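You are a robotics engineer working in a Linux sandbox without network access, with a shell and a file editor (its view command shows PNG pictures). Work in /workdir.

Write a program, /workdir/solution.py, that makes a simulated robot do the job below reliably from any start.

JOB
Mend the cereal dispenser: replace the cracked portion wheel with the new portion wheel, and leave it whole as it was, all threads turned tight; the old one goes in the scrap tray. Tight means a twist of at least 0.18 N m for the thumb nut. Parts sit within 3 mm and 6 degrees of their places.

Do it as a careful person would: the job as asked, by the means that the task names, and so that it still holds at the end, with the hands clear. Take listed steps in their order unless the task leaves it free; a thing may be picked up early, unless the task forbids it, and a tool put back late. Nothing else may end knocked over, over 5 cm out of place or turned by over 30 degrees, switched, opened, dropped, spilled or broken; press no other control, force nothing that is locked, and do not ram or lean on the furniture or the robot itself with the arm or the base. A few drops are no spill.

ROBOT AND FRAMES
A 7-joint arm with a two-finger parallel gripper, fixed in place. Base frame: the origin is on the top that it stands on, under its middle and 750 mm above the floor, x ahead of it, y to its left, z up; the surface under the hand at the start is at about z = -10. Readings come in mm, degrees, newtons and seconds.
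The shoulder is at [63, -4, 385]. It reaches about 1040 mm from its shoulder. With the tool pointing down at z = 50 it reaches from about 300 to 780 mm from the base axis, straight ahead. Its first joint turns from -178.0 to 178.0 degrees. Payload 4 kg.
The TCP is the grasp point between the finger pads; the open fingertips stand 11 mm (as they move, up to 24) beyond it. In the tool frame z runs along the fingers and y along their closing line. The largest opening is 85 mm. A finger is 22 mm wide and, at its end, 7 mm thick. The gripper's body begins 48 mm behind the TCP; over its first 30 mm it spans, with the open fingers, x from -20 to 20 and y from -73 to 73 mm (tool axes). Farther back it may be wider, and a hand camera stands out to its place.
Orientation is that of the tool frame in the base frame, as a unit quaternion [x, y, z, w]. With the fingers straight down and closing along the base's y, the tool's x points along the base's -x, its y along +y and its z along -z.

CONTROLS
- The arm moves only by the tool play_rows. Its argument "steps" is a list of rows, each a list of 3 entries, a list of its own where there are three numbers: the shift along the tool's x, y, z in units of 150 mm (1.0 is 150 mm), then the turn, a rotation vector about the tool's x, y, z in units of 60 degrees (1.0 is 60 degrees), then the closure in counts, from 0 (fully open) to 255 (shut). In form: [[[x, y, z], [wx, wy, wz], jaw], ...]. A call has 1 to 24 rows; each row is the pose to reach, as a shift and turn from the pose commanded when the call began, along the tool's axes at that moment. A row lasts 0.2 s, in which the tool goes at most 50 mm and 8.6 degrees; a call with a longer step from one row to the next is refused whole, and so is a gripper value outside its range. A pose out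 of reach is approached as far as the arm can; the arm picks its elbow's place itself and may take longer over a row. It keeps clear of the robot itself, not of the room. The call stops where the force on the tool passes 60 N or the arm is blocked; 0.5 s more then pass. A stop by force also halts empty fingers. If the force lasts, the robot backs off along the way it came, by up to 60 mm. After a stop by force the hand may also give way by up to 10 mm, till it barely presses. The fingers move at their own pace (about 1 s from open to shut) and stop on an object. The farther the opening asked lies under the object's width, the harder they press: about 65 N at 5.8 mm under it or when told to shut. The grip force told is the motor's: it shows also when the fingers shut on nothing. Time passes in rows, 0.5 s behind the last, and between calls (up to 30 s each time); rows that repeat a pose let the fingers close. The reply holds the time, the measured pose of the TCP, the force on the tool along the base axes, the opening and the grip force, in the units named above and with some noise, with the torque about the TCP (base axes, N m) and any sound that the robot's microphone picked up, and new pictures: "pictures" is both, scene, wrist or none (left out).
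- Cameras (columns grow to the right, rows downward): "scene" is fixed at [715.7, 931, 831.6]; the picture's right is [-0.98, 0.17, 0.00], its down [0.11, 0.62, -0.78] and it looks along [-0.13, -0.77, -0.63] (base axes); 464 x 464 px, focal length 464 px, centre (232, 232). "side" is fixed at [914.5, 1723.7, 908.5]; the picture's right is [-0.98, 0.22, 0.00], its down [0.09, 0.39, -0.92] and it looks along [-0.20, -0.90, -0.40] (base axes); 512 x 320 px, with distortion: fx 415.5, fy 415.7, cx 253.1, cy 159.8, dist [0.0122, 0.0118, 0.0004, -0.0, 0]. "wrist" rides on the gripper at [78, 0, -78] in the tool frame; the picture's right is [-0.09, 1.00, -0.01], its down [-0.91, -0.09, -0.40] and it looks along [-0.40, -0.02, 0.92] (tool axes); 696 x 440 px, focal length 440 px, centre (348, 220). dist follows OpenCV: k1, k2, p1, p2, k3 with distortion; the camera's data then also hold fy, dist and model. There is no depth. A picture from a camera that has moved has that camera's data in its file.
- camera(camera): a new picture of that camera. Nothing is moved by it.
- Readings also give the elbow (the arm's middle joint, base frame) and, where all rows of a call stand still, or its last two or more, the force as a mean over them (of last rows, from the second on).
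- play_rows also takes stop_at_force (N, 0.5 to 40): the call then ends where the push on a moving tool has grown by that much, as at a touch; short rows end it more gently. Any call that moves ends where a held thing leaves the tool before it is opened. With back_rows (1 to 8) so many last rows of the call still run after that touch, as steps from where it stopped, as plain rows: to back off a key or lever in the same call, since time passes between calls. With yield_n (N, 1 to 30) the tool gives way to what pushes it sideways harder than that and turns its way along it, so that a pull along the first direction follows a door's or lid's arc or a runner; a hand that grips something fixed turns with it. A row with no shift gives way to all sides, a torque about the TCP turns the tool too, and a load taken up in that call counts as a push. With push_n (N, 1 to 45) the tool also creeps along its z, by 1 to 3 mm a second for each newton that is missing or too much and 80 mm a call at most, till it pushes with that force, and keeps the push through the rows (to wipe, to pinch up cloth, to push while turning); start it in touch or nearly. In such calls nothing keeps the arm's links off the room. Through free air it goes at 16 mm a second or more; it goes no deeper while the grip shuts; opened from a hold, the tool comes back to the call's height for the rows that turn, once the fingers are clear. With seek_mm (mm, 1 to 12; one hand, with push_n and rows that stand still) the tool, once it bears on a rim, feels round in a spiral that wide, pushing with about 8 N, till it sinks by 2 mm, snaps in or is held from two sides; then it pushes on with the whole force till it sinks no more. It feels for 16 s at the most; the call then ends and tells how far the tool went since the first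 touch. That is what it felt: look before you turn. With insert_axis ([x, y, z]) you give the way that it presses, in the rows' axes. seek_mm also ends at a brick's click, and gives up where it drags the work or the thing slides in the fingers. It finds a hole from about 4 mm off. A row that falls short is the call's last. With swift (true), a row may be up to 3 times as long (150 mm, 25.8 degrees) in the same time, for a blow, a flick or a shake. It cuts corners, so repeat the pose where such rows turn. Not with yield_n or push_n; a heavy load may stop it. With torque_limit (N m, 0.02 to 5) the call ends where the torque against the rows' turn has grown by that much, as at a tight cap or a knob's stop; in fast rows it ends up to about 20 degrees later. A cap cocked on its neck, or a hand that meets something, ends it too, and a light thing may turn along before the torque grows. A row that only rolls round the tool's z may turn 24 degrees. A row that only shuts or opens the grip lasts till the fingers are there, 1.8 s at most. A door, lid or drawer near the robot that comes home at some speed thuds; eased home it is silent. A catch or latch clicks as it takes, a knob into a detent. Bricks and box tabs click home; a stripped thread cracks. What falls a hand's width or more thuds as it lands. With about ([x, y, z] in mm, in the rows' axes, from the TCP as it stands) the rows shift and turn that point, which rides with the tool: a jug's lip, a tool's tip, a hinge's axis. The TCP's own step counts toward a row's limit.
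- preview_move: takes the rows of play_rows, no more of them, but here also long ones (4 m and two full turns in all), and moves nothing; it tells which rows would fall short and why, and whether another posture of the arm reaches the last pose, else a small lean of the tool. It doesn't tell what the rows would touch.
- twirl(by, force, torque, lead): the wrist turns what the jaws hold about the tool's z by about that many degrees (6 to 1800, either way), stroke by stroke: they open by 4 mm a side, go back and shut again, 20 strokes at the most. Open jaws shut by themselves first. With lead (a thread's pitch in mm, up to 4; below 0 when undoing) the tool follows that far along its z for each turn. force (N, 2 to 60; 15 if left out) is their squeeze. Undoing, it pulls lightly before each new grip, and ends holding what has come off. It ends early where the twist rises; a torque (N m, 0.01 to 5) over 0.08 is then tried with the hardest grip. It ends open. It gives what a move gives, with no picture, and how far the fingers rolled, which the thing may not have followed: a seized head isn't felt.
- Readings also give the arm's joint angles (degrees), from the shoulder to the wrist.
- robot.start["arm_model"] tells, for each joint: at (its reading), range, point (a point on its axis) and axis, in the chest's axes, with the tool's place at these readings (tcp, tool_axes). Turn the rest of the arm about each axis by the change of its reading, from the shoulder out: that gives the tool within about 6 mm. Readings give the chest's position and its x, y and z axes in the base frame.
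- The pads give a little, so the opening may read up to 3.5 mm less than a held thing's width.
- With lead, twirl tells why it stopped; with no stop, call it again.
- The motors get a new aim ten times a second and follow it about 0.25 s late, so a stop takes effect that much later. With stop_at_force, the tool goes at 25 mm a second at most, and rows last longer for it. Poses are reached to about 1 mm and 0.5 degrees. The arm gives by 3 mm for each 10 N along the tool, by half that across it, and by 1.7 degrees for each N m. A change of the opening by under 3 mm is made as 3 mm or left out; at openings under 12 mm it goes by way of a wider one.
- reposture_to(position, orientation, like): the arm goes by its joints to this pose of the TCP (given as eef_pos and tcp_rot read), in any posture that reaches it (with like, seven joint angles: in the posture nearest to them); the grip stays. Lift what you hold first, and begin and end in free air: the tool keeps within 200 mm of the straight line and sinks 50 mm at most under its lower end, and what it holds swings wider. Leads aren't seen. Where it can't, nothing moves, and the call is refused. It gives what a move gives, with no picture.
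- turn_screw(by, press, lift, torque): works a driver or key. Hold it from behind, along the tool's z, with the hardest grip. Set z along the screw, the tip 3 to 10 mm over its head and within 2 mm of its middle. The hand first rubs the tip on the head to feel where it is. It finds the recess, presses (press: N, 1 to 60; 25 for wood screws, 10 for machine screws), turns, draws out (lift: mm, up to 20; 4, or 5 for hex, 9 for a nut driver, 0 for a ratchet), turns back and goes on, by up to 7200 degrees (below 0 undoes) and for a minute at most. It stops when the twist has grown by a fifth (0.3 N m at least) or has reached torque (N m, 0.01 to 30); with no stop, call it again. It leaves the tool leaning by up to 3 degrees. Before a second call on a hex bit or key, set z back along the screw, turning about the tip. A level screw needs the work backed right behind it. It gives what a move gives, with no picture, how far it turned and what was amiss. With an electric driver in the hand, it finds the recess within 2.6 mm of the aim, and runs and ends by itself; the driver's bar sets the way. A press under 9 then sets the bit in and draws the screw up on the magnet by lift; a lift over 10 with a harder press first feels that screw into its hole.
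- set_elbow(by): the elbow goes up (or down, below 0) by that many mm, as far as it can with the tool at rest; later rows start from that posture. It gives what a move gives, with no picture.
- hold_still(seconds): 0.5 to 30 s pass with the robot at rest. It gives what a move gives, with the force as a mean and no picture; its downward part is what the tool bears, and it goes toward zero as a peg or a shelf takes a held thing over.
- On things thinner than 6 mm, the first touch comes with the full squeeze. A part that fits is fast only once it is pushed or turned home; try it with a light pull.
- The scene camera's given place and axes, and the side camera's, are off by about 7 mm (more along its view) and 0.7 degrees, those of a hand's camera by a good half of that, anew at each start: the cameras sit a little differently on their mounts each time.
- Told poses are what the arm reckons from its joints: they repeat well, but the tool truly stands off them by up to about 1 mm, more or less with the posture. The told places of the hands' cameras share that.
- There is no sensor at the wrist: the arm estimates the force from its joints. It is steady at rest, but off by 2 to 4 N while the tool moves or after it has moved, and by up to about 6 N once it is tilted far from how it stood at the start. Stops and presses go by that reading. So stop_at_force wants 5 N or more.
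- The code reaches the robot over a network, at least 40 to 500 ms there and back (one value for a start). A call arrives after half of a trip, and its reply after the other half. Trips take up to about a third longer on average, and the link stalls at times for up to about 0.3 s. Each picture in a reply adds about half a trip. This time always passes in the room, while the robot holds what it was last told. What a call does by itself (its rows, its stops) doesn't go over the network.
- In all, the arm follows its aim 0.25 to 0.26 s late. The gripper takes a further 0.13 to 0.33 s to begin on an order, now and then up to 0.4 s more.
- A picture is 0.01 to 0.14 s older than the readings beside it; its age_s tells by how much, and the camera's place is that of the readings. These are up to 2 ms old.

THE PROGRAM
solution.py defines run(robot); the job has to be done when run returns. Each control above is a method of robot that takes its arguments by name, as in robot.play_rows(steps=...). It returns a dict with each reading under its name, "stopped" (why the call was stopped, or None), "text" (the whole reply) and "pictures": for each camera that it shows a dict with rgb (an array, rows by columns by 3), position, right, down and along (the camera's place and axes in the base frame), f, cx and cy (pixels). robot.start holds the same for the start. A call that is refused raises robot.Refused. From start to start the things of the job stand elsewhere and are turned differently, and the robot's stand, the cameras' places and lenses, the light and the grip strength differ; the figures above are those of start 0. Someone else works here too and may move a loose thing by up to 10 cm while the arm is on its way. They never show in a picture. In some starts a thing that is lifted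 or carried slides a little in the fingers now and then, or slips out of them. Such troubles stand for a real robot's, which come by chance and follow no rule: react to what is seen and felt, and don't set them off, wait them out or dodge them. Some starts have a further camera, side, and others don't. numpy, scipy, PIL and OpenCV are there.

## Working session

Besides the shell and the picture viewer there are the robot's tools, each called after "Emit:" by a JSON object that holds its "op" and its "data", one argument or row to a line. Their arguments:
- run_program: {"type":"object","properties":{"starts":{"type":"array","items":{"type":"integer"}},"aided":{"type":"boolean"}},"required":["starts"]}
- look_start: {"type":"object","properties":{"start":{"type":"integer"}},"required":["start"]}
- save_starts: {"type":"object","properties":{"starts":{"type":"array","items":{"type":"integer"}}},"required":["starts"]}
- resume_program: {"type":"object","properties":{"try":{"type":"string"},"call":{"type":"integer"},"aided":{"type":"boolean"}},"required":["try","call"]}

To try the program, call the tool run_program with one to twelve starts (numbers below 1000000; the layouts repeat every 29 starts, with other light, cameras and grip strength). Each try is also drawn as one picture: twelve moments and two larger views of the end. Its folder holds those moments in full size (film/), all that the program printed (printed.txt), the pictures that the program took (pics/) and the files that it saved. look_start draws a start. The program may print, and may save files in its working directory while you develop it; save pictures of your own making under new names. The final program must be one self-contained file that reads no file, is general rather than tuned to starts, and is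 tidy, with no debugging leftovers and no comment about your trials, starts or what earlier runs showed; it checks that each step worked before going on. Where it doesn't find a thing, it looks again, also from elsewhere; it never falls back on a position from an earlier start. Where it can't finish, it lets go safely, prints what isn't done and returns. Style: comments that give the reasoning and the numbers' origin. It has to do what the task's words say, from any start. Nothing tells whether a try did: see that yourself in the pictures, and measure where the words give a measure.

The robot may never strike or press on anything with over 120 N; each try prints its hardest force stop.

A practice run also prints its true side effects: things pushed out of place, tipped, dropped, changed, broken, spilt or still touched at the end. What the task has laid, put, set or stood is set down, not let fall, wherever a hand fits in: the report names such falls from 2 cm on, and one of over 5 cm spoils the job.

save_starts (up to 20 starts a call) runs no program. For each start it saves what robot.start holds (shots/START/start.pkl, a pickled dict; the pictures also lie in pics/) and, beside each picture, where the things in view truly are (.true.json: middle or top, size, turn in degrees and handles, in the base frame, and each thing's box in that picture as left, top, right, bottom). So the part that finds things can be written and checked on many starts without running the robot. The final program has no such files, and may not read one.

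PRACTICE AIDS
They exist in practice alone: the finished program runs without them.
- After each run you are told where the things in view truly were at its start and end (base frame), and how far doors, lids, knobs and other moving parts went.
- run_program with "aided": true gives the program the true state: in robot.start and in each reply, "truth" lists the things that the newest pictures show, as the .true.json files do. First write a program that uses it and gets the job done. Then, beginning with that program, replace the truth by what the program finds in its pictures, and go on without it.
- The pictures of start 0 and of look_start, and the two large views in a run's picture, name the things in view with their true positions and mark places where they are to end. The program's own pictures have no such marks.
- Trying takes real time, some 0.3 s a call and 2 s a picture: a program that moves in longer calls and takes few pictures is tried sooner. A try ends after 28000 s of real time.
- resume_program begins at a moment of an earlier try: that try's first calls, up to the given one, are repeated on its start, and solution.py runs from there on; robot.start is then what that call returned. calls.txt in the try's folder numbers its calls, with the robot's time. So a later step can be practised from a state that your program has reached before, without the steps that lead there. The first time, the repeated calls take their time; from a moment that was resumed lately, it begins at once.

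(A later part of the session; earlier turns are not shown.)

```bash
cd /workdir && cat src/60_hand.py
```

```text
# ---------------------------------------------------------------- handling parts

SLICE = 6 * 9  # the points in each slice of the hull


def hull(spare):
    """Points on the hand and the wrist in the tool's axes, with so many mm to spare all round."""
    slices = ((-11, 11, 36, 12),  # the pads, opened for the widest part
              (-20, 20, 58, -22),  # their links
              (-45, 45, 73, -60),  # the body
              (69, 105, 48, -70),  # the camera
              *[(-45, 45, 45, z) for z in range(-120, -361, -60)])  # the wrist
    return np.array([(x, y, z + spare) for first, last, half, z in slices
                     for x in np.linspace(first - spare, last + spare, 6)
                     for y in np.linspace(-half - spare, half + spare, 9)])


class Hand:
    """Looks for parts, takes them, carries them, and sets them on the table or on their seats."""

    HULL = hull(12)
    SPINDLE, POSTS, CORNERS = 173.0, 126.0, 112.0  # the bare dispenser's heights, and its base's half diagonal
    GAP = 22.0  # how much wider than a part the fingers open: ample for a miss, yet they pass between its neighbours
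    TWIST = 135.0  # the last joint ends at 178 degrees; the elbow's swing can take up the rest

    def __init__(self, robot, parts):
        self.robot, self.parts = robot, parts
        self.arm, self.eye = Arm(robot), Eye()
        self.mount = inv(self.arm.pose) @ View(robot.start["pictures"]["wrist"]).told
        self.table = None
        self.berths = {}  # the middle, radius and top that parts will have on the table
        self.held = self.hold = self.span = None  # the part in the fingers, its pose in the tool's axes, its width

    # ---- looking

    def look(self):
        view = View(self.robot.camera(camera="wrist")["pictures"]["wrist"])
        view.pose = view.told @ self.eye.fault
        view.hide_fingers(self.arm.pose, self.arm.width)
        return view

    def look_at(self, place, z, distance, twist=None, lean=0.0):
        """A view with that point in its middle, or as near to that as reach and room allow."""
        angle = bearing(place)
        twist = np.clip(self.arm.twist, -110, 110) if twist is None else twist
        rotation = turn((*(lean * toward(angle)), 0)) @ pointing_down((0, 0), 0, angle + twist)[:3, :3]
        sight = rotation @ (self.mount[:3, 3] + distance * self.mount[:3, 2])
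        tool = drawn_in(frame(raised(place, z) - sight, rotation))
        while self.table and self.overlap(carried(tool, self.HULL), None).max() > 0:
            tool = drawn_in(shifted(tool, z=20))
        self.arm.opening = WIDEST
        with suppress(Trouble):
            self.travel(tool)
        return self.look()

    def search(self, near):
        """Views of the table: of a place from two sides, then of all of it within reach, the nearest first."""
        side = 1 if self.arm.twist > 0 else -1
        rings = ((330, 36), (600, 20))  # radius and step: about 200 mm apart, half a view's height from 440 mm
        places = [BASE + out * toward(angle) for out, step in rings for angle in range(-90, 91, step)]
        places.sort(key=lambda place: norm(place - near))
        for place, twist in [(near, 90 * side)] + [(place, -90 * side) for place in (near, *places)]:
            if place is near or self.table.room(0)[self.table.distance(place) < 150].any():
                view = self.look_at(place, self.eye.table, 440, twist)
                self.table.add(view)
                yield view, place

    def seated(self, part):
        """Whether it is in the stack: upright on the axis, where the lowest seat is 90 mm over the table."""
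        return (part is not self.held and part.pose is not None and part.pose[2, 3] > self.eye.table + 60
                and norm(part.pose[:2, 3] - self.table.axis) < 12 and tilt_of(part.pose) < 20)

    def handy(self, part):
        """Whether it can be taken from above: from the stack, or where it stands clear of dispenser and robot."""
        place = part.pose[:2, 3]
        free = tilt_of(part.pose) < 1 and norm(place - self.table.axis) > self.CORNERS + 30 and norm(place - BASE) > 290
        return self.seated(part) or (free and in_reach(part.pose @ self.best_grasp(part)))

    def vacant(self, part, share, pose):
        """Rules out the leaflet's drawings, and places within that share of another thing's radius."""
        place = self.eye.centre(part, pose)[:2]
        gap = min(norm(place - other) - share * radius for other, radius, _ in self.standing(part))
        sunken = self.eye.lowest(part, pose) < self.eye.table - 25  # more than the error of one view
        return gap > 10 and not sunken and self.table.could_bear(place, part.shape.radius)

    def spot(self, part, view, middle, reach, least=Eye.PLAIN):
        """Notes the part's pose if the view shows it standing at a free place or on its seat."""
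        def at_home(pose):
            return norm((pose - part.home)[:3, 3]) < part.shape.radius
        axis, ground = self.table.axis, self.table.ground(middle)
        pose = self.eye.find(view, part, middle, ground, reach, Eye.STANDING, least, partial(self.vacant, part, 0.7))
        if pose is None and norm(middle - axis) < reach + part.shape.radius:
            pose = self.eye.find(view, part, axis, part.home[2, 3], part.shape.radius, Eye.LOOSE, least, at_home)
        if pose is not None:
            self.note(part, pose)
        return pose is not None

    @staticmethod
    def note(part, pose):
        """Of the turns at which the part looks the same, this keeps the one that it had."""
        if part.pose is not None:
            change = wrapped(yaw_of(pose) - yaw_of(part.pose))
            real = wrapped(change, part.period) if part.period else 0
            pose = pose @ upright((0, 0), 0, real - change)
        part.pose = pose

    def glimpses(self, part, views, decoys):
        """Poses in which some views of the search may show the part, the likeliest first.

        Mostly it stands. Else it has fallen over, on the table or on one of the dispenser's levels.
        """
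        def possible(pose):
            centre = eye.centre(part, pose)
            on_top = centre[2] > eye.level(90) and norm(centre[:2] - axis) < self.CORNERS
            return (on_top or self.vacant(part, 0.2, pose)) and all(norm(centre - decoy) > 25 for decoy in decoys)
        eye, axis, found = self.eye, self.table.axis, []
        yield from (part.pose for view, middle in views if self.spot(part, view, middle, 260))
        for view, middle in views:
            areas = [(middle, self.table.ground(middle), 260)]
            if norm(middle - axis) < 260:
                seats = {other.seat for other in self.parts if other.seat <= part.seat}
                areas += [(axis, eye.level(seat), self.CORNERS) for seat in seats]
            poses = (eye.find(view, part, *area, Eye.FALLEN, Eye.SURE, possible) for area in areas)
            found += [(Match(view, part, pose, eye.scale, 6).support, pose) for pose in poses if pose is not None]
        found.sort(key=lambda glimpse: -glimpse[0])
        yield from islice((pose for _, pose in found if possible(pose)), 3)

    def examine(self, part, glimpse):
        """Looks closely at what has been glimpsed, and notes how the part lies. False if it isn't the part."""
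        part.pose = None
        centre, twists = self.eye.centre(part, glimpse), (110, 0, -110)
        place, z = centre[:2], centre[2]
        if 65 < norm(place - self.table.axis) < self.CORNERS + 50:  # the cup or the base hides it from one side
            away = heading(place - self.table.axis) - bearing(place)
            twists = sorted(range(-135, 136, 45), key=lambda twist: abs(wrapped(twist - away)))[:3]
        views = [self.look_at(place, z, 230, twist) for twist in sorted(twists, reverse=bool(self.arm.twist > 0))]
        for view in views:
            self.table.add(view)
        pose = part.pose = self.eye.make_out(views, part, glimpse)
        if pose is not None and tilt_of(pose) < 6 and pose[2, 3] < self.table.ground(pose[:2, 3]) + 5:
            part.pose = upright(pose[:2, 3], self.table.ground(pose[:2, 3]), yaw_of(pose))
        return pose is not None

    def locate(self, part, near):
        """Searches, two views at a time, till the part is found."""
        views, decoys = self.search(near), []
        while pair := list(islice(views, 2)):
            for glimpse in self.glimpses(part, pair, decoys):
                if self.examine(part, glimpse):
                    return
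                decoys.append(self.eye.centre(part, glimpse))
        part.pose = None
        raise Lost(f"the {part.name} is nowhere to be seen")

    # ---- keeping clear

    def standing(self, apart_from):
        """The middle, radius and top of the dispenser's fixed pieces and of the parts."""
        scale = self.eye.scale
        things = [(self.table.axis, scale * self.CORNERS, self.eye.level(self.POSTS)),
                  (self.table.axis, 20, self.eye.level(self.SPINDLE))]
        return things + [(part.pose[:2, 3], scale * part.shape.radius, part.pose[2, 3] + scale * part.shape.height)
                         for part in self.parts if part.pose is not None and part is not apart_from]

    def overlap(self, points, apart_from):
        """How deep each of the points lies in whatever may stand at its place."""
        tops = self.eye.table + self.table.at(self.table.heights, points)
        tops[norm(points[:, :2] - self.table.axis, axis=1) < self.CORNERS + 25] = self.eye.table
        for middle, radius, top in self.standing(apart_from):
            tops[(norm(points[:, :2] - middle, axis=1) < radius) & (tops < top)] = top
        return tops - points[:, 2]

    def awkwardness(self, tool, part):
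        """A cost for working on a part with the tool there: reach counts most, then room for the hand."""
        reached = in_reach(tool) and in_reach(shifted(tool, z=70))
        twist = abs(twist_of(tool))
        crowding = np.maximum(self.overlap(carried(tool, self.HULL), part), 0).mean()
        return 1e4 * (not reached) + 1e3 * (twist > self.TWIST) + 45 * crowding + 0.05 * twist

    def travel(self, tool):
        """Goes to a pose: straight up, across over all that stands on the way, and straight down.

        Below the height that is known to be clear, the hand feels its way.
        """
        if self.table is None:
            self.arm.go(tool)
            return
        if self.arm.cramped() and tool[2, 3] + norm((tool - self.arm.pose)[:2, 3]) > 200:
            self.arm.unfold()
        start, points = self.arm.pose, self.HULL
        if self.held:  # the part may slide down as far as the fingertips
            radius = self.eye.scale * self.held.shape.radius + 12
            disc = np.vstack([arc(share * radius) for share in (0.1, 0.4, 0.7, 1)])
            ends = [carried(self.hold, raised(disc, z)) for z in (-self.held.depth, self.held.shape.height)]
            points = np.vstack([points, *ends])
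        way = [start] + sweep(start, tool, self.arm.twist, 15)
        clear = [pose[2, 3] + self.overlap(carried(pose, points), self.held).max() for pose in way]

        def above(pose, z):
            return shifted(pose, z=max(z - pose[2, 3], 0))
        first, last, low = above(start, max(clear) + 12), above(tool, max(clear) + 12), above(tool, clear[-1] + 3)
        self.arm.go(first, first, last, last, low)  # a repeated pose keeps the arm from cutting the corner
        if low[2, 3] > tool[2, 3] and not self.arm.feel(tool):
            self.arm.feel(tool)  # the first stop may have been the estimate's noise

    def room(self, part, height):
        """How far each cell is from anything over that height but the part; 0 behind the base, by the robot's mast."""
        room = self.table.room(height) * (self.table.cells[..., 0] > BASE[0] - 40)
        for middle, extent, top in self.standing(part) + list(self.berths.values()):
            if top > self.eye.table + height:
                room = np.minimum(room, self.table.distance(middle) - extent)
        return room

    def reserve(self, part, leeway):
        """Picks a place on the bare table for the part, close to the dispenser and with room for the hand.

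        It is best well inside the arm's reach, so that the part stays in reach if someone moves it.
        leeway is the share, from 0 to 1, of the bearable shortcomings that will do.
        """
        table, scale = self.table, self.eye.scale
        self.berths.pop(part, None)
        room, headroom = self.room(part, 0), self.room(part, 80)
        radius, out = max(scale * part.shape.radius, 35), np.abs(table.distance(BASE) - 500)
        # The cost is the way from the dispenser, plus what is wanting of 28 mm round the part, of 115 mm for
        # the hand and its camera, and of the easy reach from 385 to 615 mm. Each want has a limit.
        cost = table.distance(table.axis)
        for want, weight, most in ((radius + 28 - room, 12, 18), (115 - headroom, 5, 45), (out - 115, 4, 90)):
            cost += np.where(want > leeway * most, np.inf, weight * np.maximum(want, 0))
        if np.isinf(cost.min()):
            return False
        self.berths[part] = (table.cells.reshape(-1, 2)[cost.argmin()], radius, self.eye.level(part.shape.height))
        return True

    # ---- taking

    def grasps(self, part):
        """The poses, in the part's axes, from which the tool can grip it, each with a cost of its own.

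        Leaning about the closing line brings parts at the edge of the workspace within reach.
        """
        scale = self.eye.scale
        for yaw in np.arange(22.5, 360, 45) if part.period == 45 else np.arange(0, 360, 15):  # the nut: between lobes
            # A keyed part's tab, along its y, has to be in the camera's sight.
            blind = part.period == 360 and abs(wrapped(yaw - 90)) > 65
            for aside in {-scale * part.wall, scale * part.wall}:
                for lean in (0, -10, 10, -20, 20):
                    tips = scale * part.shape.height - part.depth + 11 * np.sin(np.radians(abs(lean)))
                    grasp = nudged(pointing_down((0, 0), tips, yaw), (0, aside, 0, 0, lean, 0))
                    yield grasp @ frame((0, 0, -finger_tip(scale * part.width))), 30 * blind + 10 * abs(lean)

    def best_grasp(self, part):
        """The grasp that suits both the part's place and its seat."""
        places = [part.pose] if part.home is None else [part.pose, part.home]
        return min(self.grasps(part), key=lambda choice: choice[1] + sum(
            self.awkwardness(place @ choice[0], part) for place in places))[0]

    def straddle(self, part, tool):
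        """Lowers the open fingers round the part. False if they land on something."""
        self.arm.go(shifted(tool, z=part.depth + 8), step=20)
        return self.arm.feel(tool) or self.arm.feel(tool) or self.arm.pose[2, 3] < tool[2, 3] + 3

    def strayed(self, part):
        """Looks how far the part is from where it was thought to be: mm, or half the degrees. None if unseen."""
        expected = part.pose
        if self.seated(part):
            return 0.0
        if not self.spot(part, self.look(), expected[:2, 3], 110, Eye.SURE):
            return None
        change = change_of(expected, part.pose)
        return max(norm(change[:3]), norm(change[3:]) / 2)

    def approach(self, part):
        """Brings the open fingers round the part, following it if it is moved meanwhile."""
        for _ in range(6):
            grasp = self.best_grasp(part)
            self.arm.opening = self.eye.scale * part.width + self.GAP
            hover = shifted(part.pose @ grasp, z=part.depth + 40)
            self.travel(hover)
            if self.arm.pose[2, 3] > hover[2, 3] + 10:
                break
            strayed = self.strayed(part)
            trace("hover", part, strayed)
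            if strayed is None:
                self.locate(part, part.pose[:2, 3])
                if not self.handy(part):
                    break
            elif strayed < 8:  # a small miss is made up on the way down
                down = self.straddle(part, part.pose @ grasp)
                # In the hand's shadow the part may not show; the opening will tell whether it is there.
                if (self.strayed(part) or 0) < 5 and down:
                    return
                self.arm.go(hover, step=20)
        part.pose = None
        raise Trouble(f"the fingers do not get round the {part.name}")

    def close_on(self, part):
        self.arm.grip(0)
        self.held, self.hold, self.span = part, inv(self.arm.pose) @ part.pose, self.eye.scale * part.width
        self.hold[1, 3] = np.sign(self.hold[1, 3]) * self.eye.scale * part.wall  # the pads centre what they grip
        self.check_grip()

    def gripping(self):
        """The opening reads up to 3.5 mm under a part's width, and under 2 mm with nothing in it."""
        return (self.held is not None and self.arm.reply["grasp_force"] > 4 and self.arm.width > 2
                and abs(self.arm.width - self.span) < 4)

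    def check_grip(self):
        if not self.gripping():
            raise Trouble(f"the {self.held.name} is not between the fingers")

    def take(self, part):
        self.approach(part)
        seated = self.seated(part)
        self.close_on(part)
        trace("gripped", part, self.arm.pose @ self.hold)
        self.lift(part.entry + 6 if seated else 8)

    def lift(self, by):
        """Draws the part straight up. It weighs 2 N or so; a pull of 25 N means that it is caught."""
        tool = shifted(self.arm.pose, z=by)
        for _ in range(2):
            self.arm.feel(tool, 25)
            self.check_grip()
            if self.arm.pose[2, 3] > tool[2, 3] - 4:
                return
        raise Trouble(f"the {self.held.name} does not come free")

    def measure_hold(self):
        """Sees how the part sits in the fingers now, as it may have slid."""
        view, tool = self.look(), self.arm.pose
        pads = tool @ frame((0, 0, finger_tip(self.arm.width) - self.held.depth / 2))
        guesses = [nudged(pads, (0, 0, slide, 0, swivel, 0)) @ inv(pads) @ tool @ self.hold
                   for slide in range(0, self.held.depth, 6) for swivel in (0, -12, 12)]
        fits = [self.eye.refine(view, self.held, guess, Eye.HELD, pads) for guess in guesses]
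        best = max(support for _, support in fits)
        pose, support = next(fit for fit in fits if fit[1] > best - 0.08)  # the least change that fits as well
        trace("hold", self.held, tool @ self.hold, pose, support)
        if support > Eye.SURE:
            self.hold = inv(tool) @ pose

    # ---- setting down

    def foot(self):
        return (self.arm.pose @ self.hold)[2, 3]

    def lower(self, goal):
        """Lowers the part till it bears on something, 4 mm past the goal at most. Gives its height over the goal."""
        tool, z = goal @ inv(self.hold), goal[2, 3]
        for _ in range(4):
            before = self.foot()
            free = self.arm.feel(shifted(tool, z=z - 4 - (tool @ self.hold)[2, 3]))
            tool = self.arm.pose
            self.check_grip()
            # A stop in mid-air may be the estimate's noise; a real one comes again at the same height.
            if free or self.foot() < z + 2.5 or before - self.foot() < 1.5:
                break
        return self.foot() - z

    def let_go(self, pose):
        part, self.held = self.held, None
        part.pose = pose
        self.arm.release(self.span + self.GAP)
        self.arm.go(shifted(self.arm.pose, z=part.depth + 40), step=20)

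    def set_down(self, place):
        """Stands the part at a place on the table or in the tray."""
        part, z = self.held, self.table.ground(place)
        tool = min((upright(place, z, yaw) @ inv(self.hold) for yaw in range(0, 360, 10)),
                   key=lambda tool: self.awkwardness(tool, part))
        self.travel(shifted(tool, z=60))  # over a wheel's height, in case one has been moved here
        self.check_grip()
        if self.lower(tool @ self.hold) > 5:  # it has either slid in the fingers or met something
            self.measure_hold()
        if self.foot() > z + 10:
            self.table.heights[self.table.distance(place) < part.shape.radius] = 60
            raise Trouble(f"something is in the way of the {part.name}")
        pose = self.arm.pose @ self.hold
        trace("down", part, pose, z)
        self.let_go(upright(pose[:2, 3], z, yaw_of(pose)))

    def park(self):
        if not any(self.reserve(self.held, leeway) for leeway in (0.25, 0.5, 1)):
            raise Trouble(f"there is no room on the table for the {self.held.name}")
        self.set_down(self.berths.pop(self.held)[0])

    def offer(self, goal, rest):
        """Lowers the part over the goal till it stops at most rest mm above it; one try for each value taken.

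        Where it catches on a rim, it is lifted, measured again and tried a little to one side.
        """
        part = self.held
        entry = self.eye.scale * part.entry
        self.travel(shifted(goal, z=entry + 20) @ inv(self.hold))
        # The seats leave about 1 mm of play, so the tries lie about that far apart.
        asides = [(0, 0), (0, 0), *(1.1 * toward(np.arange(6) * 60)), *(2.2 * toward(np.arange(6) * 60 + 30))]
        for count, aside in enumerate(asides):
            self.check_grip()
            if count % 4 < 2:
                self.measure_hold()
            swivel = (0, 0, 2, -2)[count % 4] * (part.period == 360)  # a tab may have caught on a post
            aim = shifted(goal @ upright((0, 0), 0, swivel), *aside)
            self.arm.go(shifted(aim, z=entry + 6) @ inv(self.hold), step=20)
            left = self.lower(aim)
            trace("offer", part, count, left, self.arm.pose @ self.hold)
            if left > rest and count % 4 == 1:
                self.measure_hold()
            if self.foot() < goal[2, 3] + rest:
                yield
            self.lift(goal[2, 3] + entry + 20 - self.foot())
        raise Trouble(f"the {part.name} does not go onto its seat")

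    def seat(self):
        """Puts the part on its seat and sees that it sits there after the fingers have left."""
        part = self.held
        next(self.offer(part.home, 3.0))
        self.let_go(part.home)
        for _ in range(4):
            turned = self.check_seat(part)
            if abs(turned) < 3.5:  # well within the job's 6 degrees
                return
            # What runs free on the spindle may spin as the pads leave it. It is turned back where it sits.
            self.approach(part)
            self.close_on(part)
            self.arm.roll(turned, 0, 3)
            self.let_go(part.home)
        raise Trouble(f"the {part.name} does not stay turned as it was")

    def check_seat(self, part):
        """Sees that the part sits within the job's 3 mm and 6 degrees, from here or else from two more sides.

        Gives the degrees by which it is turned about the spindle.
        """
        further = (self.look_at(self.table.axis, part.home[2, 3] + part.shape.level, 230, twist) for twist in (70, -70))
        for view in chain([self.look()], further):
            pose, support = self.eye.refine(view, part, part.home, Eye.LOOSE)
            trace("seated", part, part.home, pose, support)
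            aside, above = norm((pose - part.home)[:2, 3]), (pose - part.home)[2, 3]
            if support > Eye.SURE and max(aside, above) < 2.8 and tilt_of(pose) < 5:
                return change_of(part.home, pose)[5]
        part.pose = None
        raise Trouble(f"the {part.name} does not sit right")

    def recover(self):
        """Gets the hand free and empty after a mishap. What it still holds is set on the table if it comes free."""
        part = self.held
        for _ in range(3):
            if not self.gripping() or lean_of(self.hold) > 45:  # held from the side, it can't be stood upright
                break
            over_dispenser = norm((self.arm.pose @ self.hold)[:2, 3] - self.table.axis) < self.CORNERS
            with suppress(Trouble):
                self.lift(max(self.eye.level(part.seat + part.entry) - self.foot(), 0) * over_dispenser + 10)
                self.park()
        if self.gripping():  # it is never let go in the air
            self.arm.feel(shifted(self.arm.pose, z=self.eye.table - self.foot()))
        if self.held:
            self.held = part.pose = None
            self.arm.release(min(self.arm.width + self.GAP, WIDEST))
        self.arm.feel(ducked(shifted(self.arm.pose, z=50)), 25)
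```

```bash
cd /workdir && cat src/70_job.py src/50_table.py; cat dev/bench.py dev/harness.py dev/tl.py
```

```text
# ---------------------------------------------------------------- the thumb nut

class Thread:
    """Runs the thumb nut off and on with strokes of the wrist."""

    PITCH = 1.25  # M8, as measured from the nut's rise
    LENGTH = 8.0  # how far the nut runs on it
    # Five and a half of its eight lobes: pads that slip all the way end on crests, which shows in the opening.
    STROKE = 247.5
    STROKES = 16  # LENGTH takes ten; the rest allows for pads that slip
    CREST = 0.6  # the opening is 1.6 mm wider over two crests than between them, and is good to 0.3
    # The nut needs 0.18 N m. The torque estimate is good to about 0.25 N m, hence the margin.
    TIGHT = 0.55

    def __init__(self, hand, nut):
        self.hand, self.arm, self.nut = hand, hand.arm, nut

    def tool(self, z, twist):
        axis = self.hand.table.axis
        return pointing_down(axis, z, bearing(axis) + twist)

    def regrip(self, z, twist, squeeze):
        """Opens, swings the hand to about that twist by whole lobes, and squeezes by so many mm.

        Gives the torque that is read with the fingers free.
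        """
        arm, width = self.arm, self.hand.eye.scale * self.nut.width
        swing = self.nut.period * round((arm.twist - twist) / self.nut.period)
        end = self.tool(z, arm.twist - swing)
        arm.grip(width + 10)
        if swing:
            arm.roll(swing, 0, 23)
        arm.go(end)
        slack = arm.reply["torque"][2]
        arm.grip(width - squeeze)
        self.hand.check_grip()
        return slack

    def holds(self):
        """Whether the nut is on its thread. Then it resists a pull, and the arm gives instead of rising."""
        arm, start = self.arm, self.arm.pose[2, 3]
        for pull in range(3):
            arm.go(shifted(arm.pose, z=3 if pull else 6), step=3)
            self.hand.check_grip()
            trace("pull", arm.pose[2, 3] - start, arm.reply["force"])
            if arm.pose[2, 3] > start + 2.5 or arm.reply["force"][2] < -6:
                break
        return arm.pose[2, 3] <= start + 2.5

    def undo(self):
        """Grips the nut where it sits on the spindle, unscrews it and lifts it off."""
        hand, arm, nut = self.hand, self.arm, self.nut
        z, home = ((pose @ next(hand.grasps(nut))[0])[2, 3] for pose in (nut.pose, nut.home))
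        flats = yaw_of(nut.pose) + nut.period / 2 - bearing(hand.table.axis)
        first = wrapped(flats + self.STROKE / 2, nut.period) - self.STROKE / 2
        arm.opening = hand.eye.scale * nut.width + hand.GAP
        hand.travel(self.tool(z + 50, first))
        if not hand.straddle(nut, self.tool(z, first)):
            raise Trouble("the fingers do not get round the thumb nut")
        hand.close_on(nut)
        for _ in range(self.STROKES):
            arm.roll(-self.STROKE, self.PITCH, 23)
            if not self.holds():
                arm.grip(0)
                hand.lift(10)
                return
            z = min(z + self.PITCH * self.STROKE / 360, home + self.LENGTH)
            self.regrip(z, first, 3)
        raise Trouble("the thumb nut does not come off")

    def do_up(self):
        """Starts the held nut on its thread, runs it down and tightens it."""
        hand, arm, nut = self.hand, self.arm, self.nut
        goal = upright(hand.table.axis, nut.home[2, 3], yaw_of(self.tool(0, self.STROKE / 2) @ hand.hold))
        for _ in hand.offer(goal, self.LENGTH + 4):
            z = arm.pose[2, 3]
            arm.go(shifted(arm.pose, z=-1))  # 3 N more, so that the thread takes
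            arm.roll(self.STROKE, self.PITCH, 23)
            if self.holds():
                break
        lowest, flats, turned = z - self.LENGTH, arm.width, self.STROKE
        for _ in range(self.STROKES):
            z = max(z - self.PITCH * turned / 360, lowest)
            # A fast stroke runs on after its stop, so the grip is light: the pads slip before the thread strips.
            self.regrip(z, self.STROKE / 2, 3)
            before = arm.twist
            free = arm.roll(self.STROKE, self.PITCH, 23, torque_limit=0.5) and arm.width < flats + self.CREST
            turned = before - arm.twist
            trace("stroke", free, turned, arm.reply["torque"], arm.reply["force"], arm.width)
            if not free and self.tighten(max(z - self.PITCH * turned / 360, lowest)):
                if z > lowest + self.LENGTH / 2:
                    raise Trouble("the thumb nut jams high on its thread")
                hand.let_go(nut.home)
                hand.check_seat(nut)
                return
        raise Trouble("the thumb nut does not get tight")

    def tighten(self, z):
        """Turns on in small steps with the hardest grip. True once the nut resists enough.

        A weak grip gives before TIGHT is reached, and the lobes force the pads apart. That
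        takes 0.3 N m or more as well: 35 N or more on lobes that stand 9 mm apart.
        """
        arm = self.arm
        slack, narrowest, twist = self.regrip(z, 40, WIDEST), arm.width, 0.0
        for _ in range(60):  # two lobes
            arm.roll(1.5 if twist < self.TIGHT / 2 else 0.75, self.PITCH, 0.75)  # 1.5 degrees add up to 0.7 N m
            twist, narrowest = arm.reply["torque"][2] - slack, min(narrowest, arm.width)
            trace("tighten", twist, arm.twist, arm.width)
            if twist > self.TIGHT or (twist > self.TIGHT / 2 and arm.width > narrowest + self.CREST):
                return True
        return False


# ---------------------------------------------------------------- the job

class Repair:
    """The steps of the job."""

    def __init__(self, robot):
        self.robot = robot
        *parts, self.cup = make_parts()
        self.lid, self.hopper, self.nut, self.stirrer, self.baffle, self.old, self.new = parts
        self.hand = Hand(robot, parts)
        self.arm, self.eye = self.hand.arm, self.hand.eye
        self.thread = Thread(self.hand, self.nut)
        self.sightings = []  # what Eye.calibrate goes by

    def walk_round(self, part, place, z, far):
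        """Views of a seated part from three sides and from above. Notes where it is found in them."""
        side, views = 1 if self.arm.twist > 0 else -1, []
        for twist, lean, distance in ((90, 20, far), (0, 0, far - 30), (-90, 20, far), (-30, -20, far)):
            views.append(self.hand.look_at(place, z + part.shape.level, distance, side * twist, side * lean))
            if part.home is None:
                pose = self.eye.find(views[-1], part, place, z, 60, Eye.ROUGH)
            else:
                pose, _ = self.eye.refine(views[-1], part, part.home, Eye.STANDING / 2)
            trace("walk", part, pose)
            if pose is not None:
                self.sightings.append((part, views[-1], pose))
        return views

    def find_dispenser(self):
        """Finds the lid, first where the room's cameras suggest. Gives the views taken of it."""
        afar = [View(picture) for name, picture in self.robot.start["pictures"].items() if name != "wrist"]
        all_round = [BASE + out * toward(angle) for out in (430, 620) for angle in range(-100, 101, 25)]
        z = self.eye.level(self.lid.seat)
        for guess in dispenser_guesses(afar) + all_round:
            view = self.hand.look_at(guess, z, 310, 110 if self.arm.twist > 0 else -110)
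            pose = self.eye.find(view, self.lid, guess, z, 160, Eye.ROUGH)
            trace("guess", guess, pose)
            if pose is None:
                continue
            self.sightings = [(self.lid, view, pose)]
            views = [view] + self.walk_round(self.lid, pose[:2, 3], z, 220)
            poses = len(self.sightings) >= 4 and self.eye.calibrate(self.sightings)
            if poses:
                return poses[self.lid][:2, 3], views
        raise Lost("the dispenser is nowhere to be seen")

    def centre_on(self, axis):
        """Takes a newly measured axis and new heights for the seats and for the parts on them."""
        self.hand.table.axis, self.hand.table.z = axis, self.eye.table
        for part in self.hand.parts:
            seated = part is not self.new and (part.pose is None or self.hand.seated(part))
            known = part.pose if seated else part.home
            part.home = upright(axis, self.eye.level(part.seat), 0 if known is None else yaw_of(known))
            if seated:
                part.pose = part.home
        trace("centre", axis, self.eye.scale, self.eye.table, self.eye.fault)

    def survey(self):
        """Measures the dispenser, maps the table, and sees that the new wheel and the tray are there."""
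        hand = self.hand
        self.arm.unfold()
        axis, views = self.find_dispenser()
        side = 1 if self.arm.twist > 0 else -1
        views.append(hand.look_at(axis, self.eye.level(self.lid.seat), 310, 110 * side))
        for way in (side, -side):  # a high view of the table on either side of the dispenser
            angle = bearing(axis) - 20 * way
            self.arm.go(drawn_in(pointing_down(BASE + 470 * toward(angle), 450, angle + 70 * way)))
            views.append(hand.look())
        for view in views:
            view.pose = view.told @ self.eye.fault
        hand.table = Table(self.eye.table, axis, views)
        self.centre_on(axis)
        if not any(hand.spot(self.new, view, axis, 450) for view in views[::-1]):
            hand.locate(self.new, axis)
        self.find_tray(axis, views[::-1])
        largest_first = (self.hopper, self.baffle, self.lid, self.stirrer, self.nut)
        # More of the table is looked at until there is room; the longer that takes, the less is asked for.
        for count, _ in enumerate(chain([None], hand.search(axis)), 3):
            hand.berths.clear()
            if all(hand.reserve(part, min(count / 12, 1)) for part in largest_first):
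                trace("berths", count, np.array([b[0] for b in hand.berths.values()]))
                break
        else:
            raise Trouble("there is no room on the table for the parts")
        trace("survey", self.new.pose, hand.table.tray, hand.table.heights)

    def find_tray(self, near, views=()):
        """Notes where the tray is now. Gives the view that shows it."""
        for view in chain(views, (view for view, _ in self.hand.search(near))):
            middle = self.hand.table.tray_in(view)
            if middle is not None:
                self.hand.table.tray = middle
                return view
        raise Lost("the scrap tray is nowhere to be seen")

    def measure(self, part, *others):
        """Measures the axis anew on a part that has come to light, and how the others are turned."""
        self.sightings = [sighting for sighting in self.sightings if sighting[0] is not part]
        views = self.walk_round(part, self.hand.table.axis, self.eye.level(part.seat), 230)
        poses = sum(seen is part for seen, _, _ in self.sightings) >= 2 and self.eye.calibrate(self.sightings)
        if not poses:
            raise Trouble(f"the {part.name} can't be made out")
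        part.pose = poses[part]
        self.centre_on(poses.get(self.cup, poses[self.lid])[:2, 3])
        for view in views:
            self.hand.table.add(view)
        axis = self.hand.table.axis
        for other in others:  # they are known to be there and are partly hidden, so less support will do
            poses = (self.eye.find(view, other, axis, other.home[2, 3], 10, least=0.4) for view in views)
            yaws = np.array([yaw_of(pose) for pose in poses if pose is not None])
            trace("yaws", other, yaws)
            if len(yaws):
                yaw = heading(toward(yaws * 360 / other.period).sum(0)) * other.period / 360
                other.pose = other.home = upright(axis, other.home[2, 3], yaw)

    def fetch(self, part):
        """Gets a part into the fingers, wherever it is."""
        if part.pose is None or not self.hand.handy(part):
            Salvage(self.hand, part).stand_up()
        if part is self.nut and self.hand.seated(part):
            self.thread.undo()
        else:
            self.hand.take(part)

    def take_off(self, part):
        self.fetch(part)
        self.hand.park()

    def put_on(self, part):
        self.fetch(part)
        if part is self.nut:
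            self.thread.do_up()
        else:
            self.hand.seat()

    def note_inside(self):
        """Sees how the parts under the hopper are turned, so that they can go back as they were."""
        self.baffle.home = None
        self.measure(self.baffle, self.nut, self.stirrer)
        self.cup.home = upright(self.hand.table.axis, self.eye.level(self.cup.seat), yaw_of(self.baffle.home))

    def note_cup(self):
        """Measures the cup, whose two posts take the baffle plate's tab, and the old wheel in it."""
        self.measure(self.cup, self.old)
        self.baffle.home[:3, :3] = self.cup.pose[:3, :3]
        self.new.home = self.old.home

    def scrapped(self):
        """Looks whether the old wheel stands in the tray, where it can't be 35 mm off the middle."""
        hand, table = self.hand, self.hand.table
        closer = (hand.look_at(table.tray, table.z, 300, twist) for twist in (0, 90))
        views = chain([self.find_tray(table.tray)], closer)
        seen = any(hand.spot(self.old, view, table.tray, 35, Eye.SURE) for view in views)
        return seen and norm(self.old.pose[:2, 3] - table.tray) < 35 and tilt_of(self.old.pose) < 6

    def scrap(self):
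        self.find_tray(self.hand.table.tray)
        self.fetch(self.old)
        self.hand.set_down(self.hand.table.tray)
        if not self.scrapped():
            raise Trouble("the cracked wheel is not in the tray")

    def check_scrap(self):
        if not self.scrapped():
            self.scrap()

    def steps(self):
        """The job's steps in their order, each with its name."""
        outer, inner = [self.lid, self.hopper], [self.nut, self.stirrer, self.baffle]
        return [("find the dispenser, the new wheel and the tray", self.survey),
                *[(f"take off the {part.name}", partial(self.take_off, part)) for part in outer],
                ("note how the inner parts sit", self.note_inside),
                *[(f"take off the {part.name}", partial(self.take_off, part)) for part in inner],
                ("note how the old wheel sits", self.note_cup),
                ("scrap the cracked wheel", self.scrap),
                *[(f"put on the {part.name}", partial(self.put_on, part)) for part in [*outer, *inner, self.new][::-1]],
                ("leave the cracked wheel in the tray", self.check_scrap)]

    def persist(self, name, step):
        """Does a step, and begins it again after a mishap. True once it has worked; the hand ends empty."""
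        patience = 5
        while patience > 0:
            try:
                step()
                return True
            except Trouble as trouble:
                print(f"Could not {name}: {trouble}.")
                trace("trouble", str(trouble))
                patience -= 3 if isinstance(trouble, Lost) else 1  # the whole table is searched twice at most
                with suppress(Trouble):
                    self.hand.recover()
        return False


def run(robot):
    repair = Repair(robot)
    steps = repair.steps()
    for count, (name, step) in enumerate(steps):
        if repair.persist(name, step):
            continue
        # A lost old wheel is no reason to leave the dispenser in pieces; the last step looks for it again.
        if step != repair.scrap or repair.hand.seated(repair.old):
            print("Giving up. Not done: " + "; ".join(name for name, _ in steps[count:]) + ".")
            return
    print("The dispenser is mended, and the cracked wheel is in the scrap tray.")


# ---------------------------------------------------------------- the table

class Table:
    """A map of the table: where its top has been seen bare, and how high the rest can be at most."""

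    CELL = 5.0
    TALLEST = 265.0  # the leaflet's height, which is assumed wherever nothing better is known

    def __init__(self, z, axis, views):
        self.z, self.axis, self.tray = z, axis, None
        self.cells = grid(BASE, 950, self.CELL)
        self.heights = np.full(self.cells.shape[:2], self.TALLEST)
        beside = np.abs(self.distance(axis) - 180) < 50  # most of a ring round the dispenser is bare top
        colours = np.vstack([view.level(view.rgb, self.cells, z)[beside & self.in_sight(view)] for view in views])
        self.hue = np.median(self.hue_of(colours), axis=0)
        for view in views:
            self.add(view)

    @staticmethod
    def hue_of(rgb):
        """The ratios of the colours, which shadows leave alone."""
        return np.diff(np.log(rgb + 8), axis=-1)

    def ground(self, place):
        """The level on which a thing at that place stands; the tray's floor is 5 mm thick."""
        return self.z + 5 * (self.tray is not None and norm(place - self.tray) < 70)

    def distance(self, place):
        return norm(self.cells - place[:2], axis=-1)

    def at(self, layer, places):
        cell = np.rint((places[..., :2] - self.cells[0, 0]) / self.CELL)
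        column, row = np.moveaxis(np.clip(cell, 0, len(layer) - 1).astype(int), -1, 0)
        return layer[row, column]

    def in_sight(self, view):
        """The cells that the view shows, unless the dispenser could be in the way."""
        cover = np.zeros(view.open.shape, np.uint8)
        rings = ((105, 0), (105, 92), (68, 240))  # the radius and height of its foot, its base's top and its lid
        body = np.vstack([raised(self.axis + arc(radius), self.z + z) for radius, z in rings])
        if (carried(inv(view.pose), body)[:, 2] > 0).all():
            paint(cover, [cv2.convexHull(np.float32(view.pixels(body)))[:, 0]])
        near = self.distance(view.pose[:, 3]) < 650  # farther off the top is seen at too flat an angle
        return near & (view.level(view.open * (1 - cover), self.cells, self.z) > 0.99)

    def bare_in(self, view):
        """The cells that look like the bare top: smooth, of its hue, and not overexposed.

        Its brightness and hue vary by a few percent with the grain. The leaflet's blank panels can look
        the same, so only the largest such patch counts, and only if it is larger than they are.
        """
        rgb = cv2.GaussianBlur(view.rgb, (0, 0), 1.6)
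        rough = cv2.morphologyEx(np.log(rgb + 8), cv2.MORPH_GRADIENT, np.ones((7, 7))).mean(-1)
        plain = (rough < 0.07) & (norm(self.hue_of(rgb) - self.hue, axis=-1) < 0.08) & (rgb.mean(-1) < 245)
        plain = (view.level(np.float32(plain), self.cells, self.z) > 0.99) & self.in_sight(view)
        plain = cv2.morphologyEx(np.uint8(plain), cv2.MORPH_OPEN, np.ones((3, 3)))
        _, patches = cv2.connectedComponents(plain, connectivity=4)
        sizes = np.bincount(patches.ravel(), plain.ravel())
        return (sizes >= max(sizes.max(), (200 / self.CELL) ** 2))[patches]

    def add(self, view):
        """Lowers the heights under every line of sight that ends on the bare top."""
        bare, eye = self.bare_in(view), view.pose[:3, 3]
        for height in np.arange(0, min(self.TALLEST, eye[2] - self.z - 30), 20):
            ends = eye[:2] + (self.cells - eye[:2]) / (1 - height / (eye[2] - self.z))
            self.heights[self.at(bare, ends) & (self.heights > height)] = height

    def room(self, height):
        """How far each cell is from anything over that height, and from the table's edge."""
        low = self.heights <= height
        # Other tables stand close by; only the top that the dispenser stands on counts.
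        _, patches = cv2.connectedComponents(np.uint8(low | (self.distance(self.axis) < 150)), connectivity=4)
        low &= patches == self.at(patches, self.axis)
        return self.CELL * cv2.distanceTransform(np.uint8(low), cv2.DIST_L2, 5)

    def could_bear(self, place, radius):
        """Whether a part could lie there: by the dispenser, in the tray or in the open."""
        in_the_open = (self.heights[self.distance(place) < radius] < 200).any()
        return in_the_open or norm(place - self.axis) < 150 or self.ground(place) > self.z

    def tray_in(self, view):
        """The middle of the scrap tray, a red square of 135 to 155 mm with a rim 30 mm high, or None."""
        cells = grid(view.pose[:2, 3], 600, 2.5)
        ruddy = np.float32(view.channel(red) / (10 - view.channel(dark)) > 0.4)
        for loop in outlines(ruddy):  # the gaps that a wheel in it leaves are filled
            paint(ruddy, [cv2.convexHull(loop)[:, 0]])
        covered = np.minimum(*(view.level(ruddy, cells, self.z + z) for z in (0, 28))) > 0.5
        unseen = np.minimum(*(view.level(view.open, cells, self.z + z) for z in (0, 28))) < 0.99
        unseen = cv2.dilate(np.uint8(unseen), np.ones((5, 5)))
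        for loop in outlines(covered):
            middle, sides, _ = cv2.minAreaRect(loop)
            whole = unseen[loop[:, 0, 1], loop[:, 0, 0]].mean() < 0.2
            square = cv2.contourArea(loop) > 0.87 * np.prod(sides)
            if whole and square and all(120 < 2.5 * side < 175 for side in sides):
                return cells[0, 0] + 2.5 * np.array(middle)
        return None

TN={'lid':'hopper lid','hopper':'cereal hopper','thumb nut':'thumb nut','stirrer':'cereal stirrer','baffle plate':'baffle plate','cracked wheel':'cracked portion wheel','new wheel':'portion wheel'}
def _tr(part):
    t = TAP.truth.get(TN[part.name]); return 'true %d %d foot %d tilt %s' % (*t['centre'][:2], t['foot_top_z'][0], t['tilt'])
def _drop(self, part, mode):
    hand, arm, table = self.hand, self.arm, self.hand.table
    self.fetch(part); trace('bench', part, mode)
    if mode == 'flip':
        hand.berths.pop(part, None)
        room = np.minimum(hand.room(part, 0), 170) - np.abs(table.distance(BASE) - 480) * 0.5
        place = table.cells.reshape(-1, 2)[room.argmax()]; a = bearing(place)
        tools = [frame((*place, table.z + 260), turn((*(s * RNG.uniform(100, 120) * toward(a)), 0)) @ pointing_down((0, 0), 0, a + 90 * s)[:3, :3]) for s in (1, -1)]
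        k = int(np.argmin([np.maximum(hand.overlap(carried(t, hand.HULL), part), 0).sum() for t in tools])); tool = tools[k]; s = (1, -1)[k]
        up = pointing_down(place, table.z + 400, a + 90 * s); hand.travel(up)
        tool = shifted(tool, z=max(hand.overlap(carried(tool, hand.HULL), part).max(), -40) + 5)
        arm.follow([shifted(tool, z=up[2, 3] - tool[2, 3]), tool]); arm.grip(85); hand.held = part.pose = None
        arm.follow([shifted(tool, z=up[2, 3] - tool[2, 3]), up])
    else:
        a = bearing(table.axis) + RNG.uniform(-180, 180); r = part.shape.radius
        place = table.axis + RNG.uniform(60, 100 + r / 2) * toward(a) if mode == 'disp' else table.tray + 70 * toward(a)
        hand.travel(drawn_in(shifted(arm.pose, *(place - (arm.pose @ hand.hold)[:2, 3]), table.z + (200 if mode == 'disp' else 130) - hand.foot())))
        arm.grip(85); hand.held = part.pose = None
def _get(self, part, mode):
    n = len(TRACE); global LIMIT; LIMIT = len(TAP.log) + 170
    ok = self.persist('get ' + part.name, partial(self.take_off, part)); self.hand.look()
    print('==', part.name, mode, ok, 'found', [(t[0], int(tilt_of(t[3]))) for t in TRACE[n:] if t[1] == 'found'], 'picked', [int(t[3]) for t in TRACE[n:] if t[1] == 'picked'], 'ev', [int(t[3]) for t in TRACE[n:] if t[1] == 'make_out'], _tr(part))
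    LIMIT = 1e9
    if not ok: LOST.add(part.name)
LOST = set(); LIMIT = 1e9
_look = Hand.look
def _look2(self):
    if len(TAP.log) > LIMIT: raise SystemError('bench limit; ' + '; '.join(p.name + ' ' + _tr(p) for p in self.parts if p.pose is None or TAP.truth[TN[p.name]]['tilt']))
    return _look(self)
Hand.look = _look2
_steps = Repair.steps
def _steps2(self):
    S = _steps(self)[:9]; by = {p.name: p for p in self.hand.parts}
    def one(name, mode):
        if not LOST and _time.process_time() < 900:
            LOST.add(name); _drop(self, by[name], mode); LOST.clear(); _get(self, by[name], mode)
    return S + [('bench', partial(one, n, m)) for n, m in BENCH]
Repair.steps = _steps2


# ---- development harness
import pickle, traceback, time as _time
np.set_printoptions(suppress=True, precision=2, linewidth=170)
class _Tap:
    def __init__(s, robot):
        s._r = robot; s.start = robot.start; s.Refused = robot.Refused; s.log = [('start', {}, robot.start)]
        s.truth = {t['name']: t for t in robot.start.get('truth', [])}
    def __getattr__(s, name):
        def call(**kw):
            if name == 'play_rows' and DUE and len(kw['steps']) > 6:
                part = DUE.pop(); st = kw['steps']; k = int(RNG.integers(1, len(st) - 2)); w = s.log[-1][2].get('width', 30)
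                jaw = int(255 * (1 - (w + 3.5) / 85))
                s._r.play_rows(steps=st[:k] + [[a, b, jaw] for a, b, _ in st[k:k + 3]])
                r = dict(s._r.play_rows(steps=[[[0, 0, 0], [0, 0, 0], jaw]] * 3))
                r = dict(s._r.play_rows(steps=[[[0, 0, 0], [0, 0, 0], 255]]), stopped='test drop of %s in row %d of %d' % (part.name, k, len(st)))
            else:
                r = getattr(s._r, name)(**kw)
            s.log.append((name, kw, r))
            s.truth.update({t['name']: t for t in r.get('truth', []) or []})
            for line in r['text'].split('\n'):
                if line.startswith(('sound', 'heard')) or 'out of reach' in line: print('   [%d] %s' % (len(s.log) - 1, line[:200]))
            if r['stopped'] and 'grew' not in r['stopped'] and 'stop_at_force' not in kw: print('   [%d] t=%.0f STOP %s' % (len(s.log) - 1, r['time'], r['stopped'][:90]))
            return r
        return call
_run = run
DUE = []; DROPS = {}; CARRIES = {}
_travel = Hand.travel
def _travel2(self, tool):
    if self.held and norm((tool - self.arm.pose)[:2, 3]) > 60:
        n = CARRIES[self.held.name] = CARRIES.get(self.held.name, 0) + 1
        if n in DROPS.get(self.held.name, ()): DUE.append(self.held)
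    try: _travel(self, tool)
    finally: DUE.clear()
Hand.travel = _travel2
TRACE = []; DATA = True
def trace(*a):
    TRACE.append((len(TAP.log) - 1,) + tuple(x.name if isinstance(x, Part) else np.array(x) if isinstance(x, np.ndarray) else x for x in a))
def dbg(*a):
    print('   [%d] t=%.0f' % (len(TAP.log) - 1, TAP.log[-1][2].get('time', -1)), *a)
def run(robot):
    global TAP, RNG
    RNG = np.random.default_rng(int(robot.start['pictures']['wrist']['rgb'].sum()))
    TAP = _Tap(robot); t0 = _time.time()
    try:
        _run(TAP)
    except Exception:
        print('CRASH', traceback.format_exc().strip().split('\n')[-1][:120]); open('crash.txt', 'w').write(traceback.format_exc())
    print('real %.0f s, cpu %.0f, calls %d' % (_time.time() - t0, _time.process_time(), len(TAP.log) - 1)); pickle.dump(TRACE, open('trace.pkl', 'wb'))
    log = []
    for n, kw, r in TAP.log:
        r = dict(r); r['pictures'] = {k: {a: b for a, b in p.items() if a != 'rgb'} for k, p in (r.get('pictures') or {}).items()}
        log.append((n, kw, r))
    pickle.dump(log, open('log.pkl', 'wb'))
"""timeline: tl.py run first last [-t only traces]"""
exec(open('/workdir/dev/all.py').read())
TN={'lid':'hopper lid','hopper':'cereal hopper','thumb nut':'thumb nut','stirrer':'cereal stirrer','baffle plate':'baffle plate','cracked wheel':'cracked portion wheel','new wheel':'portion wheel'}
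def true_sz(s):
    T=start_truth(s%29); names=['cracked portion wheel','baffle plate','cereal stirrer','thumb nut','cereal hopper','hopper lid','portion wheel']
    h=[90,142,116,136,142,162,162.3,178.3,120,230,222,256,0,52]
    return np.polyfit(h,np.concatenate([T[n]['foot_top_z'] for n in names]),1),T
def f(x):
    if isinstance(x,np.ndarray) and x.shape==(4,4): return '(%.1f %.1f %.1f y%.1f t%.1f)'%(*x[:3,3],yaw_of(x),tilt_of(x))
    if isinstance(x,np.ndarray) and x.size>20: return '..'
    if isinstance(x,(float,np.floating)): return '%.3g'%x
    return str(x)
def timeline(d,a=0,b=10**6,only=False):
    L=Log(d); TR=pickle.load(open(L.d+'/trace.pkl','rb')); print(d,true_sz(L.start)[0])
    last={}
    for i,(n,kw,r) in enumerate(L.log):
        T=L.truth(i); ch=[]
        for k,t in T.items():
            v=(t.get('centre',t.get('top')),t['yaw'],t.get('tilt'),t.get('foot_top_z',[0])[0])
            if k in last and last[k]!=v: ch.append('%s %d %d foot %d y%d t%s'%(k[:12],*v[0][:2],v[3],v[1],v[2]))
            last[k]=v
        if not a<=i<=b: continue
        if n=='camera':
            if ch or not only: print(i,'PIC',L.files[i].split('/')[-1][:4],'TRUE' if ch else '',*ch)
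        elif not only:
            p,w=L.state(i); print(i,'t%.0f'%r['time'],len(kw.get('steps',[])),*['%s=%s'%(k[:6],v) for k,v in kw.items() if k!='steps'],'%.1f %.1f %.1f tw%.0f'%(*p[:3,3],twist_of(p)),'w',w,'g%.0f'%r['grasp_force'],'F%.0f %.0f %.0f'%tuple(r['force']),'Tz',r['torque'][2],(r['stopped'] or '')[11:40],*ch)
        for t in TR:
            if t[0]==i: print('   ',i,*map(f,t[1:]))
if __name__=='__main__':
    A=[x for x in sys.argv[1:] if x!='-t']; timeline(A[0],*map(int,A[1:]),only='-t' in sys.argv)
```

```bash
cd /workdir && python3 dev/tl.py 046_start2 150 351 -t | grep -v "make_out\|hover" | cut -c1-210 | head -70; echo; python3 dev/tl.py 046_start22 100 400 -t | grep "plan\|tipped\|found\|bench\|trouble" | cut -c1-200 | head -50
```

```text
046_start2 [ 1.03 -7.28]
    150 walk cup (424.8 279.9 85.9 y-130.6 t0.0)
    150 calibrate [0.87 0.89 0.84 0.74 0.83 0.85 0.87 0.81 0.82 0.97 0.94 0.77 0.9 ]
    150 centre [424.79 280.01] 1.03 -7.12 (4.2 -1.2 -6.7 y-0.0 t0.2)
    150 yaws cracked wheel [49.56 49.56 49.61 49.61]
    156 gripped cracked wheel (424.7 280.2 85.7 y-10.4 t0.0)
    163 down cracked wheel (423.7 -65.4 -3.8 y-169.9 t0.1) -2.12
    176 gripped stirrer (135.5 341.1 -7.6 y-79.5 t0.0)
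    177 bench stirrer disp
    191 found stirrer (651.3 187.3 13.9 y-98.4 t178.9)
    192 plan stirrer (645.5 147.3 22.5 y-98.6 t149.0) 4.12 (8.1 0.0 22.6 y0.0 t76.0)
    196 picked stirrer False 25.9 (645.5 147.3 22.5 y-98.6 t149.0)
    210 found stirrer (651.2 187.2 13.3 y-98.3 t179.7)
    211 plan stirrer (645.5 148.5 22.5 y81.6 t139.7) 4.12 (8.2 -0.0 24.6 y-0.0 t80.0)
    217 picked stirrer False 25.9 (645.5 148.5 22.5 y81.6 t139.7)
    231 found stirrer (651.3 187.2 13.8 y21.6 t179.7)
    233 plan stirrer (621.0 211.4 22.7 y-38.3 t156.0) 4.12 (-4.1 -7.2 30.0 y-31.2 t92.0)
    239 picked stirrer True 4 (621.0 211.4 22.7 y-38.3 t156.0)
    246 tipped stirrer (315.5 -304.4 23.2 y128.8 t91.9) (322.1 -299.9 61.9 y40.0 t116.0)
    262 found stirrer (281.3 -332.7 13.5 y-27.6 t179.4)
    265 plan stirrer (258.6 -347.1 23.0 y32.7 t139.6) 4.12 (4.0 -7.0 50.9 y22.0 t76.0)
    270 picked stirrer True 4 (258.6 -347.1 23.0 y32.7 t139.6)
    277 tipped stirrer (235.9 -384.4 44.0 y122.1 t75.9) (238.1 -383.2 15.4 y-140.0 t116.0)
    295 found stirrer (167.0 -408.5 13.5 y95.0 t179.5)
    296 plan stirrer (164.9 -383.2 21.5 y-85.3 t147.9) 4.12 (-8.2 0.0 50.9 y0.0 t80.0)
    300 picked stirrer True 4 (164.9 -383.2 21.5 y-85.3 t147.9)
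    306 tipped stirrer (235.8 -384.4 43.0 y-141.7 t79.7) (238.8 -382.6 17.3 y-140.0 t112.0)
    323 found stirrer (159.4 -482.0 13.2 y-152.1 t179.6)
    326 plan stirrer (125.2 -500.1 22.3 y-152.0 t156.4) 4.12 (8.3 0.0 23.8 y0.0 t84.0)
    330 picked stirrer True 4 (125.2 -500.1 22.3 y-152.0 t156.4)
    336 tipped stirrer (236.6 -385.4 16.8 y40.8 t84.0) (246.2 -376.4 54.3 y-140.0 t108.0)
343 PIC 394_ TRUE cross divide 7 -224 foot -2 y-123 t0
348 PIC 400_ TRUE cross divide 56 -255 foot -2 y-123 t0

    179 bench stirrer disp
    192 found stirrer (356.2 327.6 14.2 y-117.9 t179.9)
    193 plan stirrer (338.5 294.3 23.2 y62.1 t156.0) 3.99 (8.0 -0.0 31.0 y180.0 t92.0)
    213 found stirrer (356.0 327.7 14.3 y122.0 t179.9)
    214 plan stirrer (341.9 301.2 24.4 y62.0 t172.0) 3.99 (3.9 6.8 51.1 y-38.0 t104.0)
    232 found stirrer (356.0 327.6 14.3 y122.0 t179.7)
    237 plan stirrer (353.2 320.1 19.8 y69.5 t179.7) 24 (4.7 6.1 43.2 y-50.8 t108.0)
    255 found stirrer (356.1 327.7 14.4 y2.0 t179.8)
    256 plan stirrer (364.1 326.9 20.0 y174.5 t179.8) 24 (-7.6 -1.0 43.2 y-149.4 t108.0)
    283 tipped stirrer (234.1 402.7 44.2 y-49.7 t108.3) (234.6 395.3 31.3 y107.5 t108.0)
    300 found stirrer (212.5 444.9 14.8 y164.7 t180.0)
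    301 plan stirrer (222.2 408.2 24.2 y104.7 t140.0) 3.99 (-4.0 -6.9 25.6 y-24.3 t80.0)
    314 tipped stirrer (394.8 -303.2 18.8 y155.6 t80.0) (401.9 -289.4 55.4 y60.0 t120.0)
    330 found stirrer (394.6 -323.9 14.2 y-4.9 t179.5)
    332 plan stirrer (379.8 -345.2 23.5 y55.4 t140.3) 3.99 (3.9 -6.8 49.9 y22.0 t76.0)
    339 trouble the arm did not arrive: stopped in row 6: the held thing left the tool; the commanded pose is now the measured one
```

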